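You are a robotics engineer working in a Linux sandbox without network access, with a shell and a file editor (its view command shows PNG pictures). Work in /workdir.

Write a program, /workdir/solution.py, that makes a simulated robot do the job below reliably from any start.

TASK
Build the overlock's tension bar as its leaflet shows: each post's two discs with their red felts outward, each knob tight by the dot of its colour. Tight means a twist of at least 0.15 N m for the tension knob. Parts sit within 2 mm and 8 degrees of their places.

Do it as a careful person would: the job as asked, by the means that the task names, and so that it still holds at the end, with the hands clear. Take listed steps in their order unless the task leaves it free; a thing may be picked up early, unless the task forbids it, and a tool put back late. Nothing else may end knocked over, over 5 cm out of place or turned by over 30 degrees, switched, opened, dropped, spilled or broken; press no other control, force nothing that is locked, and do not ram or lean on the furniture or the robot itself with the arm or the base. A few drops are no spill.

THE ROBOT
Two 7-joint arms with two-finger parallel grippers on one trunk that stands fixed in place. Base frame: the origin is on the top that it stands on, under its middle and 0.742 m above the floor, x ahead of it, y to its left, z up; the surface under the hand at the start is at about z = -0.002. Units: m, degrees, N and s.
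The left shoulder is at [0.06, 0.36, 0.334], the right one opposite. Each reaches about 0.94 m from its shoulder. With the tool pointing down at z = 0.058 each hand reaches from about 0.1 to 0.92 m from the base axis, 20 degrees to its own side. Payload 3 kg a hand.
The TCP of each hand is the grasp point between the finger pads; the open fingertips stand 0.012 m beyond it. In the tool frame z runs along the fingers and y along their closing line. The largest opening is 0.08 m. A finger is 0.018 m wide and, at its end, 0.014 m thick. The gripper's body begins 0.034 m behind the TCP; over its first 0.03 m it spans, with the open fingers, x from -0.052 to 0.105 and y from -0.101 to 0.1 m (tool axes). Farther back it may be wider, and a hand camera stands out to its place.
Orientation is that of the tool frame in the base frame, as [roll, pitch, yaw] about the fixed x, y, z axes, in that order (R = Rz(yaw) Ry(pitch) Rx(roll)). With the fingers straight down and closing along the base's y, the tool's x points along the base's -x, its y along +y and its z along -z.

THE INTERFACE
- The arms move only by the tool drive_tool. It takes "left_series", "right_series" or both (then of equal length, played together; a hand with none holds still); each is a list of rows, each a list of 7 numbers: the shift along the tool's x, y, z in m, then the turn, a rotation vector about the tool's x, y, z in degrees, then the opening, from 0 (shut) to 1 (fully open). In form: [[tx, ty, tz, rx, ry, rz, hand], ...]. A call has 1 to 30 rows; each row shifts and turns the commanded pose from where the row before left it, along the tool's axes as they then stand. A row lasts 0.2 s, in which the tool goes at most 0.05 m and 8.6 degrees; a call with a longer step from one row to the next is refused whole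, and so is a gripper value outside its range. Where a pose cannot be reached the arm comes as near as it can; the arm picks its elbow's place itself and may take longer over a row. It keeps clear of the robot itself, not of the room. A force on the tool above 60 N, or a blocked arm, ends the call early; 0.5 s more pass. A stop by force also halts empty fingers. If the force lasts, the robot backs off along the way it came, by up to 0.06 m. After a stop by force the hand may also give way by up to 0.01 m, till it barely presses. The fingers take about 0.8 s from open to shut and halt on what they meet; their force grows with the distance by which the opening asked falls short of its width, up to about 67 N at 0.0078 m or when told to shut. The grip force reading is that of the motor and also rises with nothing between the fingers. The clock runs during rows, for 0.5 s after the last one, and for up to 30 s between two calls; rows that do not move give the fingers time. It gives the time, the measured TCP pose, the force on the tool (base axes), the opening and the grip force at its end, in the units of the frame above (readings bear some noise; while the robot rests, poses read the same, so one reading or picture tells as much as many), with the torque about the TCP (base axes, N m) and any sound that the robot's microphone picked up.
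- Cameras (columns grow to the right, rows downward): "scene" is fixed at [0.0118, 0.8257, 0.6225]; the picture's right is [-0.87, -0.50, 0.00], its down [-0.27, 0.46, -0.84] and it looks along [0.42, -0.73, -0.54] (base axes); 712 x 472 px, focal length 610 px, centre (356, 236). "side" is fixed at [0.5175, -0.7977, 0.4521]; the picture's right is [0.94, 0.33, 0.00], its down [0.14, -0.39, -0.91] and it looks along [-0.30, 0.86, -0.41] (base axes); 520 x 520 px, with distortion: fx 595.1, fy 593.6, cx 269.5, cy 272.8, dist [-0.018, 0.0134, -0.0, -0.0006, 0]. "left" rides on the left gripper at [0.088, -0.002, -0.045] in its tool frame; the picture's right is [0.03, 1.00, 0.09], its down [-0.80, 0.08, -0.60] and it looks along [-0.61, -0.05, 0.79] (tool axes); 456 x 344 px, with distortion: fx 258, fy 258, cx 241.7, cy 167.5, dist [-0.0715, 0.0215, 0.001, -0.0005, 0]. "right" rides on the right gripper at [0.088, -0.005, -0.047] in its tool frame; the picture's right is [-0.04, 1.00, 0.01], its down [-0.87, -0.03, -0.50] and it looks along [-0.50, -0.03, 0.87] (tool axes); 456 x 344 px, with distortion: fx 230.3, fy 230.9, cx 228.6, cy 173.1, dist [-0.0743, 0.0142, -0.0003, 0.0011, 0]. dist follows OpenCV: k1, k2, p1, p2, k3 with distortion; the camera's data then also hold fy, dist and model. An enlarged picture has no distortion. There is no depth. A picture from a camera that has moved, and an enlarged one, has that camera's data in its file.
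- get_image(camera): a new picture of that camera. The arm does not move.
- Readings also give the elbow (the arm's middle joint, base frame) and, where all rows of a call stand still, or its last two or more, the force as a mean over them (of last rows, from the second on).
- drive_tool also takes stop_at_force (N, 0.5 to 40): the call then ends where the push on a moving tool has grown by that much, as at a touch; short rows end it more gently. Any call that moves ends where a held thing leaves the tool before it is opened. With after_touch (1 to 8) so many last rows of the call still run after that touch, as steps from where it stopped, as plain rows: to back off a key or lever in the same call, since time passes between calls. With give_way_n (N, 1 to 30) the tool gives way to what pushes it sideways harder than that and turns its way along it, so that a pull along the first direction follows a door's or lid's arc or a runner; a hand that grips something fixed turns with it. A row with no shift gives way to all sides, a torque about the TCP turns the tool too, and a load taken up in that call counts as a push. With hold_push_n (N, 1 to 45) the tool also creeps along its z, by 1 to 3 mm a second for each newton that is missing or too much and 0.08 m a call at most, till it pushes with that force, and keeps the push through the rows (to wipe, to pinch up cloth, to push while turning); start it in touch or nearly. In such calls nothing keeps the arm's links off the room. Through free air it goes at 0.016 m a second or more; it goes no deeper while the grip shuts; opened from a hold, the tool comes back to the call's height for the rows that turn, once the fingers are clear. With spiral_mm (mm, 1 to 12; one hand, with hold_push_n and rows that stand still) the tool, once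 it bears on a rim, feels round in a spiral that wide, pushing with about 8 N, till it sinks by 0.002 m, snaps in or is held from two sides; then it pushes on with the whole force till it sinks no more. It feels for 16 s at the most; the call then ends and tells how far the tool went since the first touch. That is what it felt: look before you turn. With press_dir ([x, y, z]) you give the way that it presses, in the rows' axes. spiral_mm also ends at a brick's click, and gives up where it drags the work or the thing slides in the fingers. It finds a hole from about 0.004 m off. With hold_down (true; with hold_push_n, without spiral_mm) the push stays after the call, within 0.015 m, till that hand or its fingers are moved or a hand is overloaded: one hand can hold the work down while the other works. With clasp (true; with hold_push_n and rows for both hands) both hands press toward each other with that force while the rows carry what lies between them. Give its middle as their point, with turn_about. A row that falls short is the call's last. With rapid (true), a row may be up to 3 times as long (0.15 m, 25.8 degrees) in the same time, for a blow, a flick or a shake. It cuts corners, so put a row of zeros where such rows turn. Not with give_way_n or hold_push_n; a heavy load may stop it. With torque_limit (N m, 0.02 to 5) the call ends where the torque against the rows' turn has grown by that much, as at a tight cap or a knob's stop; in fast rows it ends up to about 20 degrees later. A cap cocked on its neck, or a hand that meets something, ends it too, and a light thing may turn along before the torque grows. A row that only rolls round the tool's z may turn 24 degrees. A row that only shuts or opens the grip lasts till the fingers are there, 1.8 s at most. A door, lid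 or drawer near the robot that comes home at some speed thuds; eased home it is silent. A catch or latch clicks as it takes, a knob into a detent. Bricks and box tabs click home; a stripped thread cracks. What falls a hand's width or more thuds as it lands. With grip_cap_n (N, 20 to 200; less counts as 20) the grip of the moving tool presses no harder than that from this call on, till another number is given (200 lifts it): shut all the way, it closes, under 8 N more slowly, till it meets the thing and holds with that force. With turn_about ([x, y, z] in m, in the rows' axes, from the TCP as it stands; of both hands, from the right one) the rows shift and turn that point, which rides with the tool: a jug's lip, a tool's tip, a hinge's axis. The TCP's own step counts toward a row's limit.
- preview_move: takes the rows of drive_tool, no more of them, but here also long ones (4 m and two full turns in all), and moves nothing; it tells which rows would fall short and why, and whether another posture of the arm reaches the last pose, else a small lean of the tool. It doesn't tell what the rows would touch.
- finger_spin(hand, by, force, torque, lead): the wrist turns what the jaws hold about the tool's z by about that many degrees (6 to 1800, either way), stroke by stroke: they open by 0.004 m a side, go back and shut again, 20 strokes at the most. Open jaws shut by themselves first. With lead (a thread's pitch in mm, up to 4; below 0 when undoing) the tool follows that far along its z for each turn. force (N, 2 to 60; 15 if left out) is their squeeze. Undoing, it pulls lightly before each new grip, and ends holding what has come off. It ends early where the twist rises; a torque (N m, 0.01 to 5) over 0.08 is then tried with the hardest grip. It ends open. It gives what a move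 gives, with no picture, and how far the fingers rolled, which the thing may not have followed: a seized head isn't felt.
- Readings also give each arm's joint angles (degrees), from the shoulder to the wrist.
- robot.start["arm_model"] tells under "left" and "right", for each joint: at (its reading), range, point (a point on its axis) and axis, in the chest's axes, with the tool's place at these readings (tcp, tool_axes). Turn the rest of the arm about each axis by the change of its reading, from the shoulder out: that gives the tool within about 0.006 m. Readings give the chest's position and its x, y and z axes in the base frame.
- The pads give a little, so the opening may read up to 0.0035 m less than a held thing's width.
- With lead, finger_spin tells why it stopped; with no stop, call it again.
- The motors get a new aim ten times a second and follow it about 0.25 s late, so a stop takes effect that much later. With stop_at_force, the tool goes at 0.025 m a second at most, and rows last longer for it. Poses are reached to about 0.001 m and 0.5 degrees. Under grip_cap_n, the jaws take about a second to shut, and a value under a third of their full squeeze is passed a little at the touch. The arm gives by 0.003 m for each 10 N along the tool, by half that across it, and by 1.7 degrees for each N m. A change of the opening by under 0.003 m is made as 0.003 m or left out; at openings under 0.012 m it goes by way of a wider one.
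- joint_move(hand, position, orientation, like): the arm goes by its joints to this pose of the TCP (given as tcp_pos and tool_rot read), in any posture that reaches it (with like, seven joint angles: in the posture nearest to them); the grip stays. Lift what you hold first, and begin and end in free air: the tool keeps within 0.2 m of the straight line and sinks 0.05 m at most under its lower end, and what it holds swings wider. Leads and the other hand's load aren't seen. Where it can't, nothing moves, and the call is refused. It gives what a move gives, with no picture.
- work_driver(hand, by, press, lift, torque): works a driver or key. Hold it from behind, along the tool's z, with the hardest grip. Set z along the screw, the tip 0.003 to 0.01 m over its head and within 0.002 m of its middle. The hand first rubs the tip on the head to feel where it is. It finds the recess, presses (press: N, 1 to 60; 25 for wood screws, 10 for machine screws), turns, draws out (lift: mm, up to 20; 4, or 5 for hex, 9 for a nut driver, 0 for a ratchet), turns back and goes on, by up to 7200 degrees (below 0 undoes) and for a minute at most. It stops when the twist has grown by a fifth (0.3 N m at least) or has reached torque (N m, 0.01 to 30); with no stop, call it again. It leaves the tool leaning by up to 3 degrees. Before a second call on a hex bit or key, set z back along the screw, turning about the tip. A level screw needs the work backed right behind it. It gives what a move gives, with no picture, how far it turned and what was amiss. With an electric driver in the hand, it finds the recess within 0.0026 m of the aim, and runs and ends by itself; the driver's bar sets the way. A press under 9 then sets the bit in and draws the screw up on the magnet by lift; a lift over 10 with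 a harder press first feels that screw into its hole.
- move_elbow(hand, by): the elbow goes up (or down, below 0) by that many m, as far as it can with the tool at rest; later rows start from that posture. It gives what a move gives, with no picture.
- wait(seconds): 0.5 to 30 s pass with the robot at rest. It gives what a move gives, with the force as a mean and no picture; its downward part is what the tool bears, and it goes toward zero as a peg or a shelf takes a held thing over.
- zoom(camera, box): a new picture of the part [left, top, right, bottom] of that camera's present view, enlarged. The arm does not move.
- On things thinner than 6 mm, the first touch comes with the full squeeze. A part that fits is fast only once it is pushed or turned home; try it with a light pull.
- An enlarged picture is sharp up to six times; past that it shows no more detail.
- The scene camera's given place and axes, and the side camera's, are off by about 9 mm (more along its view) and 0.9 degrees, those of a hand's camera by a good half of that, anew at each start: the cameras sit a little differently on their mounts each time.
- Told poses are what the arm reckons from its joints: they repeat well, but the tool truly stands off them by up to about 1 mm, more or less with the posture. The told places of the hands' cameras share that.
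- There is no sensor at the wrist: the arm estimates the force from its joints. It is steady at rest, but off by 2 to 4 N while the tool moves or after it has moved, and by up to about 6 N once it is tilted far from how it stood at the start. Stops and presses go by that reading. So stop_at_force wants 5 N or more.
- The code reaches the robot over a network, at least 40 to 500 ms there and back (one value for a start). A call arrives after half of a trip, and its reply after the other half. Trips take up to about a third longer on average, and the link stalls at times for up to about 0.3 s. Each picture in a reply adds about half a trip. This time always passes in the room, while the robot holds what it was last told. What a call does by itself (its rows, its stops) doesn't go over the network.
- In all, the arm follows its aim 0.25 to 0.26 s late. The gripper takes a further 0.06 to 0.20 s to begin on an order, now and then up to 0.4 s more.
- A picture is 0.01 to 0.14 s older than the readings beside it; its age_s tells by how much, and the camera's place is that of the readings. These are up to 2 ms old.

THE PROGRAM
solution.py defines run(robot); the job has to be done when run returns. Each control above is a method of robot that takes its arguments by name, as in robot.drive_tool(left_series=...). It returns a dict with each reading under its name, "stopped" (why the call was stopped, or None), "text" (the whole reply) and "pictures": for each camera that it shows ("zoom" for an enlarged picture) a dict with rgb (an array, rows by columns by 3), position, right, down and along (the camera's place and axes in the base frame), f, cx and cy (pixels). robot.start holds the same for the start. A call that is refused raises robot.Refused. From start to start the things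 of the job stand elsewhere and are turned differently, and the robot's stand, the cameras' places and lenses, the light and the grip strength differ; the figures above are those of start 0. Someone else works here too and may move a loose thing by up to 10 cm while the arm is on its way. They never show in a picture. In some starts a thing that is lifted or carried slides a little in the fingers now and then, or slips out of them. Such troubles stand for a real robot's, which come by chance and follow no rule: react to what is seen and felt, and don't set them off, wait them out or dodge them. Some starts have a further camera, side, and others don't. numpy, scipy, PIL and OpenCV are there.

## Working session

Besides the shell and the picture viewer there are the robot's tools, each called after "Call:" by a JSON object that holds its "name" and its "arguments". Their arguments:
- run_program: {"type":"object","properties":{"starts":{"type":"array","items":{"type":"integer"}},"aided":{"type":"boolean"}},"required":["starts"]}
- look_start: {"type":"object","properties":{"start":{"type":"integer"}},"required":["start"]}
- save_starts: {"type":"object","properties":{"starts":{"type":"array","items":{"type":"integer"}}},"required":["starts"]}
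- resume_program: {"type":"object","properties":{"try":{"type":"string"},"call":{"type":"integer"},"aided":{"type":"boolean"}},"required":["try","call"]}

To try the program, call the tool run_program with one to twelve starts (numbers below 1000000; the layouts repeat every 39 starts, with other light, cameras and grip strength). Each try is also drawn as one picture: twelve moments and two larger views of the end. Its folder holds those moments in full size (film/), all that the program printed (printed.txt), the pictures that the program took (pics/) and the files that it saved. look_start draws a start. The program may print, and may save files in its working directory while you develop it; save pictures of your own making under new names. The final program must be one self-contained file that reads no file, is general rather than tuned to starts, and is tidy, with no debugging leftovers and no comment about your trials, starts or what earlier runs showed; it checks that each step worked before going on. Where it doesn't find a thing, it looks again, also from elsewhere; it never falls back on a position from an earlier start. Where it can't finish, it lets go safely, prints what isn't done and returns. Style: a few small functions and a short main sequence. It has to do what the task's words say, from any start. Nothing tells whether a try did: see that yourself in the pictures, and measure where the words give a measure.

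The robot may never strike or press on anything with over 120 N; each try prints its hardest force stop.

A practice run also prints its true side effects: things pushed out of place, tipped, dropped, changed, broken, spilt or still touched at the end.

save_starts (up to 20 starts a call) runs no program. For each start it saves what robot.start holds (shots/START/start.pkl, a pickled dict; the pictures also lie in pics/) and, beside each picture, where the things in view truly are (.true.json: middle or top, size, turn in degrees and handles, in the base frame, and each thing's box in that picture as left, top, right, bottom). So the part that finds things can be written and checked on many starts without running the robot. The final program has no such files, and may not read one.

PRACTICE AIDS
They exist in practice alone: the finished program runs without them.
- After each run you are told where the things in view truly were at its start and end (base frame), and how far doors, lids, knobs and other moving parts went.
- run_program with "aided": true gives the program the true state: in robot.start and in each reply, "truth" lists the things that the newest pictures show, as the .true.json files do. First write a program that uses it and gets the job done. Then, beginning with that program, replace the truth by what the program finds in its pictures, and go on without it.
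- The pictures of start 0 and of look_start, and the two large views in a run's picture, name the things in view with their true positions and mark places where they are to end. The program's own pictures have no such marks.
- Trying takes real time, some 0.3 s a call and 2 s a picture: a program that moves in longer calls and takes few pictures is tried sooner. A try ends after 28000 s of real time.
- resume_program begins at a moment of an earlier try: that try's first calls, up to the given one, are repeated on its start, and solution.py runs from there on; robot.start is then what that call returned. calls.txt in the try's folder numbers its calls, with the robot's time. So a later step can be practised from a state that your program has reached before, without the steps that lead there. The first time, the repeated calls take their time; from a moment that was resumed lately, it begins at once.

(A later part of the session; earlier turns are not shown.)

Call:
{"name": "run_program", "arguments": {"starts": [2028,2029,2031,2033,2036,2037,2038,2041,2042,2048,2053,2065], "aided": true}}

```text
start 2028: the program crashed; ended at 118 s after 102 calls; force stops 0; side effects: none; picture: runs/077_start2028/film.png
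truly, at the start (base frame, m): tension bar middle [0.214, 0.026, 0.028], turned 81.0 degrees; tension disc middle [0.351, -0.134, 0.017], turned -83.0 degrees; tension disc middle [0.439, -0.117, 0.017], turned 107.0 degrees; needle spring middle [0.391, 0.36, 0.014], turned -153.0 degrees; tension disc middle [0.449, -0.168, 0.017], turned -70.0 degrees; tension disc middle [0.361, -0.185, 0.017], turned 99.0 degrees; needle spring middle [0.234, 0.327, 0.014], turned 43.0 degrees; tension disc middle [0.371, -0.237, 0.017], turned -80.0 degrees; tension disc middle [0.46, -0.219, 0.017], turned -91.0 degrees; looper spring middle [0.227, 0.255, 0.014], turned -56.0 degrees; tension disc middle [0.469, -0.27, 0.017], turned 97.0 degrees; tension disc middle [0.381, -0.287, 0.017], turned -86.0 degrees; looper spring middle [0.455, -0.312, 0.006], turned 19.0 degrees; tension knob middle [0.34, 0.347, 0.015], turned -105.0 degrees; tension knob middle [0.356, 0.299, 0.015], turned 167.0 degrees; tension knob middle [0.282, 0.378, 0.015], turned 3.0 degrees
truly, at the end (base frame, m): tension bar middle [0.214, 0.026, 0.028], turned 81.0 degrees; tension disc middle [0.351, -0.134, 0.017], turned -83.0 degrees; tension disc middle [0.439, -0.117, 0.017], turned 107.0 degrees; needle spring middle [0.391, 0.36, 0.014], turned -153.0 degrees; tension disc middle [0.449, -0.168, 0.017], turned -70.0 degrees; tension disc middle [0.361, -0.185, 0.017], turned 99.0 degrees; needle spring middle [0.234, 0.327, 0.014], turned 43.0 degrees; tension disc middle [0.371, -0.237, 0.017], turned -80.0 degrees; tension disc middle [0.46, -0.219, 0.017], turned -91.0 degrees; looper spring middle [0.227, 0.255, 0.014], turned -56.0 degrees; tension disc middle [0.469, -0.27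, 0.017], turned 97.0 degrees; tension disc middle [0.381, -0.287, 0.017], turned -86.0 degrees; looper spring middle [0.455, -0.312, 0.006], turned 19.0 degrees; tension knob middle [0.34, 0.347, 0.015], turned -105.0 degrees; tension knob middle [0.356, 0.299, 0.015], turned 167.0 degrees; tension knob middle [0.282, 0.378, 0.015], turned 3.0 degrees
real 97 s [102 118s] RES Y--- yaw 81

start 2029: the program crashed; ended at 200 s after 128 calls; force stops 0; side effects: none; picture: runs/077_start2029/film.png
truly, at the start (base frame, m): tension bar middle [0.357, 0.027, 0.025], turned 19.0 degrees; tension disc middle [0.366, -0.109, 0.014], turned 96.0 degrees; tension disc middle [0.454, -0.086, 0.014], turned -69.0 degrees; needle spring middle [0.373, 0.476, 0.011], turned 123.0 degrees; tension disc middle [0.468, -0.137, 0.014], turned 79.0 degrees; tension disc middle [0.38, -0.159, 0.014], turned 97.0 degrees; needle spring middle [0.263, 0.34, 0.011], turned 11.0 degrees; tension disc middle [0.393, -0.209, 0.014], turned -78.0 degrees; tension disc middle [0.481, -0.187, 0.014], turned 88.0 degrees; looper spring middle [0.238, 0.312, 0.011], turned 134.0 degrees; tension disc middle [0.494, -0.237, 0.014], turned -60.0 degrees; tension disc middle [0.406, -0.259, 0.014], turned -85.0 degrees; looper spring middle [0.373, -0.315, 0.003], turned 39.0 degrees; tension knob middle [0.317, 0.403, 0.013], turned -24.0 degrees; tension knob middle [0.428, -0.082, 0.013], turned 36.0 degrees; tension knob middle [0.413, 0.309, 0.013], turned 106.0 degrees
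truly, at the end (base frame, m): tension bar middle [0.357, 0.027, 0.025], turned 19.0 degrees; tension disc middle [0.366, -0.109, 0.014], turned 96.0 degrees; tension disc middle [0.454, -0.086, 0.014], turned -69.0 degrees; needle spring middle [0.373, 0.476, 0.011], turned 123.0 degrees; tension disc middle [0.468, -0.137, 0.014], turned 79.0 degrees; tension disc middle [0.38, -0.159, 0.014], turned 97.0 degrees; needle spring middle [0.263, 0.34, 0.011], turned 11.0 degrees; tension disc middle [0.393, -0.209, 0.014], turned -78.0 degrees; tension disc middle [0.481, -0.187, 0.014], turned 88.0 degrees; looper spring middle [0.238, 0.312, 0.011], turned 134.0 degrees; tension disc middle [0.494, -0.237, 0.014], turned -60.0 degrees; tension disc middle [0.406, -0.259, 0.014], turned -85.0 degrees; looper spring middle [0.373, -0.315, 0.003], turned 39.0 degrees; tension knob middle [0.317, 0.403, 0.013], turned -24.0 degrees; tension knob middle [0.428, -0.082, 0.013], turned 36.0 degrees; tension knob middle [0.413, 0.309, 0.013], turned 106.0 degrees
real 142 s [128 200s] RES Y-YY yaw 19

start 2031: the program crashed; ended at 222 s after 130 calls; force stops 0; side effects: none; picture: runs/077_start2031/film.png
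truly, at the start (base frame, m): tension bar middle [0.25, 0.09, 0.028], turned 6.0 degrees; tension disc middle [0.352, -0.217, 0.016], turned -91.0 degrees; tension disc middle [0.442, -0.222, 0.016], turned -83.0 degrees; needle spring middle [0.226, 0.269, 0.013], turned -43.0 degrees; tension disc middle [0.439, -0.274, 0.016], turned -99.0 degrees; tension disc middle [0.349, -0.269, 0.016], turned -101.0 degrees; needle spring middle [0.347, 0.314, 0.013], turned -96.0 degrees; tension disc middle [0.346, -0.321, 0.016], turned 85.0 degrees; tension disc middle [0.436, -0.326, 0.016], turned -109.0 degrees; looper spring middle [0.372, 0.178, 0.013], turned -53.0 degrees; tension disc middle [0.433, -0.377, 0.016], turned 90.0 degrees; tension disc middle [0.343, -0.373, 0.016], turned 107.0 degrees; looper spring middle [0.3, -0.418, 0.005], turned 57.0 degrees; tension knob middle [0.409, 0.23, 0.015], turned 148.0 degrees; tension knob middle [0.348, 0.223, 0.015], turned 23.0 degrees; tension knob middle [0.292, 0.281, 0.015], turned 51.0 degrees
truly, at the end (base frame, m): tension bar middle [0.25, 0.09, 0.028], turned 6.0 degrees; tension disc middle [0.352, -0.217, 0.016], turned -91.0 degrees; tension disc middle [0.442, -0.222, 0.016], turned -83.0 degrees; needle spring middle [0.226, 0.269, 0.013], turned -43.0 degrees; tension disc middle [0.439, -0.274, 0.016], turned -99.0 degrees; tension disc middle [0.349, -0.269, 0.016], turned -101.0 degrees; needle spring middle [0.347, 0.314, 0.013], turned -96.0 degrees; tension disc middle [0.346, -0.321, 0.016], turned 85.0 degrees; tension disc middle [0.436, -0.326, 0.016], turned -109.0 degrees; looper spring middle [0.372, 0.178, 0.013], turned -53.0 degrees; tension disc middle [0.433, -0.377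, 0.016], turned 90.0 degrees; tension disc middle [0.343, -0.373, 0.016], turned 107.0 degrees; looper spring middle [0.3, -0.418, 0.005], turned 57.0 degrees; tension knob middle [0.409, 0.23, 0.015], turned 148.0 degrees; tension knob middle [0.348, 0.223, 0.015], turned 23.0 degrees; tension knob middle [0.292, 0.281, 0.015], turned 51.0 degrees
real 155 s [130 222s] RES YY-Y yaw 7

start 2033: the program crashed; ended at 229 s after 141 calls; force stops 0; side effects: none; picture: runs/077_start2033/film.png
truly, at the start (base frame, m): tension bar middle [0.332, 0.037, 0.021], turned -103.0 degrees; tension disc middle [0.252, 0.414, 0.009], turned -72.0 degrees; tension disc middle [0.334, 0.453, 0.009], turned -64.0 degrees; needle spring middle [0.518, -0.069, -0.002], turned -149.0 degrees; tension disc middle [0.356, 0.406, 0.009], turned -81.0 degrees; tension disc middle [0.275, 0.367, 0.009], turned -71.0 degrees; needle spring middle [0.474, -0.283, 0.006], turned 101.0 degrees; tension disc middle [0.297, 0.32, 0.009], turned -73.0 degrees; tension disc middle [0.378, 0.358, 0.009], turned 110.0 degrees; looper spring middle [0.343, -0.3, 0.006], turned 76.0 degrees; tension disc middle [0.401, 0.312, 0.009], turned -70.0 degrees; tension disc middle [0.319, 0.273, 0.009], turned 133.0 degrees; looper spring middle [0.433, -0.146, 0.006], turned -114.0 degrees; tension knob middle [0.515, -0.201, 0.008], turned 3.0 degrees; tension knob middle [0.404, -0.197, 0.008], turned 178.0 degrees; tension knob middle [0.444, -0.228, 0.008], turned 63.0 degrees
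truly, at the end (base frame, m): tension bar middle [0.332, 0.037, 0.021], turned -103.0 degrees; tension disc middle [0.252, 0.414, 0.009], turned -72.0 degrees; tension disc middle [0.334, 0.453, 0.009], turned -64.0 degrees; needle spring middle [0.518, -0.069, -0.002], turned -149.0 degrees; tension disc middle [0.356, 0.406, 0.009], turned -81.0 degrees; tension disc middle [0.275, 0.367, 0.009], turned -71.0 degrees; needle spring middle [0.474, -0.283, 0.006], turned 101.0 degrees; tension disc middle [0.297, 0.32, 0.009], turned -73.0 degrees; tension disc middle [0.378, 0.358, 0.009], turned 110.0 degrees; looper spring middle [0.343, -0.3, 0.006], turned 76.0 degrees; tension disc middle [0.401, 0.312, 0.009], turned -70.0 degrees; tension disc middle [0.319, 0.273, 0.009], turned 133.0 degrees; looper spring middle [0.433, -0.146, 0.006], turned -114.0 degrees; tension knob middle [0.515, -0.201, 0.008], turned 3.0 degrees; tension knob middle [0.404, -0.197, 0.008], turned 178.0 degrees; tension knob middle [0.444, -0.228, 0.008], turned 63.0 degrees
real 155 s [141 229s] RES YYYY yaw -102

start 2036: the program crashed; ended at 87 s after 89 calls; force stops 0; side effects: none; picture: runs/077_start2036/film.png
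truly, at the start (base frame, m): tension bar middle [0.211, 0.11, 0.027], turned -82.0 degrees; tension disc middle [0.216, 0.483, 0.015], turned 68.0 degrees; tension disc middle [0.303, 0.465, 0.015], turned -105.0 degrees; needle spring middle [0.264, -0.286, 0.012], turned -75.0 degrees; tension disc middle [0.293, 0.414, 0.015], turned 83.0 degrees; tension disc middle [0.205, 0.432, 0.015], turned 94.0 degrees; needle spring middle [0.361, -0.248, 0.012], turned 161.0 degrees; tension disc middle [0.194, 0.381, 0.015], turned -110.0 degrees; tension disc middle [0.282, 0.363, 0.015], turned 83.0 degrees; looper spring middle [0.263, -0.204, 0.012], turned 105.0 degrees; tension disc middle [0.271, 0.311, 0.015], turned -128.0 degrees; tension disc middle [0.183, 0.33, 0.015], turned 69.0 degrees; looper spring middle [0.258, -0.143, 0.012], turned 63.0 degrees; tension knob middle [0.435, -0.24, 0.014], turned 141.0 degrees; tension knob middle [0.441, -0.097, 0.006], turned -89.0 degrees; tension knob middle [0.424, -0.284, 0.014], turned 87.0 degrees
truly, at the end (base frame, m): tension bar middle [0.211, 0.11, 0.027], turned -82.0 degrees; tension disc middle [0.216, 0.483, 0.015], turned 68.0 degrees; tension disc middle [0.303, 0.465, 0.015], turned -105.0 degrees; needle spring middle [0.264, -0.286, 0.012], turned -75.0 degrees; tension disc middle [0.293, 0.414, 0.015], turned 83.0 degrees; tension disc middle [0.205, 0.432, 0.015], turned 94.0 degrees; needle spring middle [0.361, -0.248, 0.012], turned 161.0 degrees; tension disc middle [0.194, 0.381, 0.015], turned -110.0 degrees; tension disc middle [0.282, 0.363, 0.015], turned 83.0 degrees; looper spring middle [0.263, -0.204, 0.012], turned 105.0 degrees; tension disc middle [0.271, 0.311,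 0.015], turned -128.0 degrees; tension disc middle [0.183, 0.33, 0.015], turned 69.0 degrees; looper spring middle [0.258, -0.143, 0.012], turned 63.0 degrees; tension knob middle [0.435, -0.24, 0.014], turned 141.0 degrees; tension knob middle [0.441, -0.097, 0.006], turned -89.0 degrees; tension knob middle [0.424, -0.284, 0.014], turned 87.0 degrees
real 81 s [89 87s] RES ---- yaw -83

start 2037: the program crashed; ended at 242 s after 143 calls; force stops 0; side effects: none; picture: runs/077_start2037/film.png
truly, at the start (base frame, m): tension bar middle [0.266, 0.019, 0.024], turned -26.0 degrees; tension disc middle [0.292, 0.362, 0.013], turned 102.0 degrees; tension disc middle [0.382, 0.367, 0.013], turned -67.0 degrees; needle spring middle [0.493, -0.298, 0.01], turned -23.0 degrees; tension disc middle [0.385, 0.316, 0.013], turned 107.0 degrees; tension disc middle [0.296, 0.31, 0.013], turned -61.0 degrees; needle spring middle [0.35, -0.19, 0.01], turned 29.0 degrees; tension disc middle [0.299, 0.258, 0.013], turned -79.0 degrees; tension disc middle [0.389, 0.264, 0.013], turned 107.0 degrees; looper spring middle [0.407, -0.17, 0.01], turned 35.0 degrees; tension disc middle [0.392, 0.212, 0.013], turned 93.0 degrees; tension disc middle [0.303, 0.206, 0.013], turned -99.0 degrees; looper spring middle [0.333, -0.259, 0.01], turned 165.0 degrees; tension knob middle [0.449, -0.17, 0.011], turned -34.0 degrees; tension knob middle [0.452, -0.304, 0.011], turned 145.0 degrees; tension knob middle [0.479, -0.221, 0.011], turned -42.0 degrees
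truly, at the end (base frame, m): tension bar middle [0.266, 0.019, 0.024], turned -26.0 degrees; tension disc middle [0.292, 0.362, 0.013], turned 102.0 degrees; tension disc middle [0.382, 0.367, 0.013], turned -67.0 degrees; needle spring middle [0.493, -0.298, 0.01], turned -23.0 degrees; tension disc middle [0.385, 0.316, 0.013], turned 107.0 degrees; tension disc middle [0.296, 0.31, 0.013], turned -61.0 degrees; needle spring middle [0.35, -0.19, 0.01], turned 29.0 degrees; tension disc middle [0.299, 0.258, 0.013], turned -79.0 degrees; tension disc middle [0.389, 0.264, 0.013], turned 107.0 degrees; looper spring middle [0.407, -0.17, 0.01], turned 35.0 degrees; tension disc middle [0.392, 0.212, 0.013], turned 93.0 degrees; tension disc middle [0.303, 0.206, 0.013], turned -99.0 degrees; looper spring middle [0.333, -0.259, 0.01], turned 165.0 degrees; tension knob middle [0.449, -0.17, 0.011], turned -34.0 degrees; tension knob middle [0.452, -0.304, 0.011], turned 145.0 degrees; tension knob middle [0.479, -0.221, 0.011], turned -42.0 degrees
real 167 s [143 242s] RES YYYY yaw -26

start 2038: the program crashed; ended at 230 s after 141 calls; force stops 0; side effects: none; picture: runs/077_start2038/film.png
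truly, at the start (base frame, m): tension bar middle [0.423, 0.02, 0.023], turned -108.0 degrees; tension disc middle [0.429, 0.35, 0.011], turned 91.0 degrees; tension disc middle [0.518, 0.335, 0.011], turned 67.0 degrees; needle spring middle [0.245, -0.18, 0.008], turned 85.0 degrees; tension disc middle [0.509, 0.283, 0.011], turned 87.0 degrees; tension disc middle [0.42, 0.299, 0.011], turned 68.0 degrees; needle spring middle [0.258, -0.217, 0.008], turned 88.0 degrees; tension disc middle [0.411, 0.247, 0.011], turned 72.0 degrees; tension disc middle [0.5, 0.233, 0.011], turned 89.0 degrees; looper spring middle [0.303, -0.218, 0.008], turned 91.0 degrees; tension disc middle [0.492, 0.181, 0.011], turned -121.0 degrees; tension disc middle [0.402, 0.196, 0.011], turned -111.0 degrees; looper spring middle [0.434, -0.307, 0.0], turned 106.0 degrees; tension knob middle [0.418, -0.206, 0.01], turned -75.0 degrees; tension knob middle [0.35, -0.285, 0.01], turned -100.0 degrees; tension knob middle [0.346, -0.204, 0.01], turned -70.0 degrees
truly, at the end (base frame, m): tension bar middle [0.423, 0.02, 0.023], turned -108.0 degrees; tension disc middle [0.429, 0.35, 0.011], turned 91.0 degrees; tension disc middle [0.518, 0.335, 0.011], turned 67.0 degrees; needle spring middle [0.245, -0.18, 0.008], turned 85.0 degrees; tension disc middle [0.509, 0.283, 0.011], turned 87.0 degrees; tension disc middle [0.42, 0.299, 0.011], turned 68.0 degrees; needle spring middle [0.258, -0.217, 0.008], turned 88.0 degrees; tension disc middle [0.411, 0.247, 0.011], turned 72.0 degrees; tension disc middle [0.5, 0.233, 0.011], turned 89.0 degrees; looper spring middle [0.303, -0.218, 0.008], turned 91.0 degrees; tension disc middle [0.492, 0.181, 0.011], turned -121.0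 degrees; tension disc middle [0.402, 0.196, 0.011], turned -111.0 degrees; looper spring middle [0.434, -0.307, 0.0], turned 106.0 degrees; tension knob middle [0.418, -0.206, 0.01], turned -75.0 degrees; tension knob middle [0.35, -0.285, 0.01], turned -100.0 degrees; tension knob middle [0.346, -0.204, 0.01], turned -70.0 degrees
real 157 s [141 230s] RES YYYY yaw -108

start 2041: the program crashed; ended at 184 s after 128 calls; force stops 0; side effects: none; picture: runs/077_start2041/film.png
truly, at the start (base frame, m): tension bar middle [0.288, 0.05, 0.021], turned -137.0 degrees; tension disc middle [0.216, 0.411, 0.009], turned -93.0 degrees; tension disc middle [0.305, 0.423, 0.009], turned 103.0 degrees; needle spring middle [0.316, -0.125, -0.002], turned 17.0 degrees; tension disc middle [0.312, 0.371, 0.009], turned -74.0 degrees; tension disc middle [0.223, 0.36, 0.009], turned -76.0 degrees; needle spring middle [0.492, -0.153, 0.006], turned 15.0 degrees; tension disc middle [0.23, 0.308, 0.009], turned -95.0 degrees; tension disc middle [0.319, 0.32, 0.009], turned -95.0 degrees; looper spring middle [0.364, -0.23, 0.006], turned 27.0 degrees; tension disc middle [0.326, 0.268, 0.009], turned 109.0 degrees; tension disc middle [0.236, 0.256, 0.009], turned 121.0 degrees; looper spring middle [0.49, -0.283, -0.002], turned -158.0 degrees; tension knob middle [0.517, -0.198, 0.008], turned -72.0 degrees; tension knob middle [0.438, -0.086, 0.008], turned 55.0 degrees; tension knob middle [0.487, -0.048, 0.008], turned -58.0 degrees
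truly, at the end (base frame, m): tension bar middle [0.288, 0.05, 0.021], turned -137.0 degrees; tension disc middle [0.305, 0.423, 0.009], turned 103.0 degrees; needle spring middle [0.316, -0.125, -0.002], turned 17.0 degrees; tension disc middle [0.312, 0.371, 0.009], turned -74.0 degrees; tension disc middle [0.223, 0.36, 0.009], turned -76.0 degrees; needle spring middle [0.492, -0.153, 0.006], turned 15.0 degrees; tension disc middle [0.23, 0.308, 0.009], turned -95.0 degrees; tension disc middle [0.319, 0.32, 0.009], turned -95.0 degrees; looper spring middle [0.364, -0.23, 0.006], turned 27.0 degrees; tension disc middle [0.326, 0.268, 0.009], turned 109.0 degrees; tension disc middle [0.236, 0.256, 0.009], turned 121.0 degrees; looper spring middle [0.49, -0.283, -0.002], turned -158.0 degrees; tension knob middle [0.517, -0.198, 0.008], turned -72.0 degrees; tension knob middle [0.438, -0.086, 0.008], turned 55.0 degrees; tension knob middle [0.487, -0.048, 0.008], turned -58.0 degrees; tension knob middle [0.407, -0.18, 0.008], turned 111.0 degrees
real 137 s [128 184s] RES Y-YY yaw -136

start 2042: the program crashed; ended at 222 s after 141 calls; force stops 0; side effects: none; picture: runs/077_start2042/film.png
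truly, at the start (base frame, m): tension bar middle [0.217, -0.094, 0.028], turned -179.0 degrees; tension disc middle [0.203, 0.346, 0.017], turned 71.0 degrees; tension disc middle [0.293, 0.343, 0.017], turned -81.0 degrees; needle spring middle [0.168, -0.209, 0.014], turned -138.0 degrees; tension disc middle [0.291, 0.291, 0.017], turned -107.0 degrees; tension disc middle [0.201, 0.294, 0.017], turned -103.0 degrees; needle spring middle [0.197, -0.232, 0.014], turned -74.0 degrees; tension disc middle [0.199, 0.242, 0.017], turned 77.0 degrees; tension disc middle [0.289, 0.239, 0.017], turned -64.0 degrees; looper spring middle [0.321, -0.187, 0.014], turned 151.0 degrees; tension disc middle [0.288, 0.187, 0.017], turned -96.0 degrees; tension disc middle [0.197, 0.19, 0.017], turned -95.0 degrees; looper spring middle [0.297, -0.25, 0.014], turned 11.0 degrees; tension knob middle [0.356, -0.23, 0.015], turned 40.0 degrees; tension knob middle [0.282, -0.213, 0.015], turned -133.0 degrees; tension knob middle [0.309, -0.349, 0.015], turned 134.0 degrees
truly, at the end (base frame, m): tension bar middle [0.217, -0.094, 0.028], turned -179.0 degrees; tension disc middle [0.203, 0.346, 0.017], turned 71.0 degrees; tension disc middle [0.293, 0.343, 0.017], turned -81.0 degrees; needle spring middle [0.168, -0.209, 0.014], turned -138.0 degrees; tension disc middle [0.291, 0.291, 0.017], turned -107.0 degrees; tension disc middle [0.201, 0.294, 0.017], turned -103.0 degrees; needle spring middle [0.197, -0.232, 0.014], turned -74.0 degrees; tension disc middle [0.199, 0.242, 0.017], turned 77.0 degrees; tension disc middle [0.289, 0.239, 0.017], turned -64.0 degrees; looper spring middle [0.321, -0.187, 0.014], turned 151.0 degrees; tension disc middle [0.288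, 0.187, 0.017], turned -96.0 degrees; tension disc middle [0.197, 0.19, 0.017], turned -95.0 degrees; looper spring middle [0.297, -0.25, 0.014], turned 11.0 degrees; tension knob middle [0.356, -0.23, 0.015], turned 40.0 degrees; tension knob middle [0.282, -0.213, 0.015], turned -133.0 degrees; tension knob middle [0.309, -0.349, 0.015], turned 134.0 degrees
real 161 s [141 222s] RES YnYY yaw -179

start 2048: the program crashed; ended at 221 s after 128 calls; force stops 0; side effects: none; picture: runs/077_start2048/film.png
truly, at the start (base frame, m): tension bar middle [0.301, 0.006, 0.022], turned 34.0 degrees; tension disc middle [0.303, -0.175, 0.011], turned -90.0 degrees; tension disc middle [0.393, -0.174, 0.011], turned -101.0 degrees; needle spring middle [0.258, -0.391, 0.0], turned 113.0 degrees; tension disc middle [0.393, -0.227, 0.011], turned 94.0 degrees; tension disc middle [0.303, -0.227, 0.011], turned 76.0 degrees; needle spring middle [0.283, 0.304, 0.008], turned 66.0 degrees; tension disc middle [0.303, -0.28, 0.011], turned 74.0 degrees; tension disc middle [0.394, -0.279, 0.011], turned -103.0 degrees; looper spring middle [0.378, 0.276, 0.008], turned 11.0 degrees; tension disc middle [0.395, -0.331, 0.011], turned 81.0 degrees; tension disc middle [0.304, -0.331, 0.011], turned 81.0 degrees; looper spring middle [0.311, 0.357, 0.008], turned 25.0 degrees; tension knob middle [0.362, 0.186, 0.009], turned -14.0 degrees; tension knob middle [0.437, 0.239, 0.009], turned 89.0 degrees; tension knob middle [0.416, 0.278, 0.009], turned -83.0 degrees
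truly, at the end (base frame, m): tension bar middle [0.301, 0.006, 0.022], turned 34.0 degrees; tension disc middle [0.303, -0.175, 0.011], turned -90.0 degrees; tension disc middle [0.393, -0.174, 0.011], turned -101.0 degrees; needle spring middle [0.258, -0.391, 0.0], turned 113.0 degrees; tension disc middle [0.393, -0.227, 0.011], turned 94.0 degrees; tension disc middle [0.303, -0.227, 0.011], turned 76.0 degrees; needle spring middle [0.283, 0.304, 0.008], turned 66.0 degrees; tension disc middle [0.303, -0.28, 0.011], turned 74.0 degrees; tension disc middle [0.394, -0.279, 0.011], turned -103.0 degrees; looper spring middle [0.378, 0.276, 0.008], turned 11.0 degrees; tension disc middle [0.395, -0.331, 0.011], turned 81.0 degrees; tension disc middle [0.304, -0.331, 0.011], turned 81.0 degrees; looper spring middle [0.311, 0.357, 0.008], turned 25.0 degrees; tension knob middle [0.362, 0.186, 0.009], turned -14.0 degrees; tension knob middle [0.437, 0.239, 0.009], turned 89.0 degrees; tension knob middle [0.416, 0.278, 0.009], turned -83.0 degrees
real 155 s [128 221s] RES YY-Y yaw 34

start 2053: the program crashed; ended at 196 s after 129 calls; force stops 0; side effects: none; picture: runs/077_start2053/film.png
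truly, at the start (base frame, m): tension bar middle [0.238, 0.066, 0.021], turned 153.0 degrees; tension disc middle [0.206, 0.418, 0.009], turned -86.0 degrees; tension disc middle [0.296, 0.415, 0.009], turned 91.0 degrees; needle spring middle [0.288, -0.364, 0.006], turned -116.0 degrees; tension disc middle [0.294, 0.363, 0.009], turned 85.0 degrees; tension disc middle [0.204, 0.365, 0.009], turned 95.0 degrees; needle spring middle [0.444, -0.176, 0.006], turned 106.0 degrees; tension disc middle [0.203, 0.313, 0.009], turned -82.0 degrees; tension disc middle [0.293, 0.311, 0.009], turned 97.0 degrees; looper spring middle [0.279, -0.228, 0.006], turned 164.0 degrees; tension disc middle [0.291, 0.259, 0.009], turned -77.0 degrees; tension disc middle [0.201, 0.262, 0.009], turned -93.0 degrees; looper spring middle [0.334, -0.331, 0.006], turned -5.0 degrees; tension knob middle [0.443, -0.249, 0.008], turned 29.0 degrees; tension knob middle [0.384, -0.176, 0.008], turned -153.0 degrees; tension knob middle [0.354, -0.239, 0.008], turned 119.0 degrees
truly, at the end (base frame, m): tension bar middle [0.238, 0.066, 0.021], turned 153.0 degrees; tension disc middle [0.206, 0.418, 0.009], turned -86.0 degrees; tension disc middle [0.296, 0.415, 0.009], turned 91.0 degrees; needle spring middle [0.288, -0.364, 0.006], turned -116.0 degrees; tension disc middle [0.294, 0.363, 0.009], turned 85.0 degrees; tension disc middle [0.204, 0.365, 0.009], turned 95.0 degrees; needle spring middle [0.444, -0.176, 0.006], turned 106.0 degrees; tension disc middle [0.203, 0.313, 0.009], turned -82.0 degrees; tension disc middle [0.293, 0.311, 0.009], turned 97.0 degrees; looper spring middle [0.279, -0.228, 0.006], turned 164.0 degrees; tension disc middle [0.291, 0.259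, 0.009], turned -77.0 degrees; tension disc middle [0.201, 0.262, 0.009], turned -93.0 degrees; looper spring middle [0.334, -0.331, 0.006], turned -5.0 degrees; tension knob middle [0.443, -0.249, 0.008], turned 29.0 degrees; tension knob middle [0.384, -0.176, 0.008], turned -153.0 degrees; tension knob middle [0.354, -0.239, 0.008], turned 119.0 degrees
real 140 s [129 196s] RES Y-YY yaw 152

start 2065: the program crashed; ended at 227 s after 145 calls; force stops 0; side effects: none; picture: runs/077_start2065/film.png
truly, at the start (base frame, m): tension bar middle [0.334, 0.054, 0.021], turned 180.0 degrees; tension disc middle [0.302, 0.38, 0.01], turned 96.0 degrees; tension disc middle [0.392, 0.378, 0.01], turned -100.0 degrees; needle spring middle [0.291, -0.374, 0.007], turned 104.0 degrees; tension disc middle [0.391, 0.326, 0.01], turned 83.0 degrees; tension disc middle [0.301, 0.328, 0.01], turned -91.0 degrees; needle spring middle [0.332, -0.281, 0.007], turned 112.0 degrees; tension disc middle [0.3, 0.276, 0.01], turned -111.0 degrees; tension disc middle [0.39, 0.274, 0.01], turned -92.0 degrees; looper spring middle [0.28, -0.127, -0.001], turned -68.0 degrees; tension disc middle [0.388, 0.222, 0.01], turned 95.0 degrees; tension disc middle [0.298, 0.224, 0.01], turned -107.0 degrees; looper spring middle [0.343, -0.184, 0.007], turned -87.0 degrees; tension knob middle [0.39, -0.379, 0.008], turned -116.0 degrees; tension knob middle [0.398, -0.31, 0.008], turned 124.0 degrees; tension knob middle [0.394, -0.236, 0.008], turned 117.0 degrees
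truly, at the end (base frame, m): tension bar middle [0.334, 0.054, 0.021], turned 180.0 degrees; tension disc middle [0.302, 0.38, 0.01], turned 96.0 degrees; tension disc middle [0.392, 0.378, 0.01], turned -100.0 degrees; needle spring middle [0.291, -0.374, 0.007], turned 104.0 degrees; tension disc middle [0.391, 0.326, 0.01], turned 83.0 degrees; tension disc middle [0.301, 0.328, 0.01], turned -91.0 degrees; needle spring middle [0.332, -0.281, 0.007], turned 112.0 degrees; tension disc middle [0.3, 0.276, 0.01], turned -111.0 degrees; tension disc middle [0.39, 0.274, 0.01], turned -92.0 degrees; looper spring middle [0.28, -0.127, -0.001], turned -68.0 degrees; tension disc middle [0.388, 0.222, 0.01], turned 95.0 degrees; tension disc middle [0.298, 0.224, 0.01], turned -107.0 degrees; looper spring middle [0.343, -0.184, 0.007], turned -87.0 degrees; tension knob middle [0.39, -0.379, 0.008], turned -116.0 degrees; tension knob middle [0.398, -0.31, 0.008], turned 124.0 degrees; tension knob middle [0.394, -0.236, 0.008], turned 117.0 degrees
real 158 s [145 227s] RES YYYY yaw -180
```

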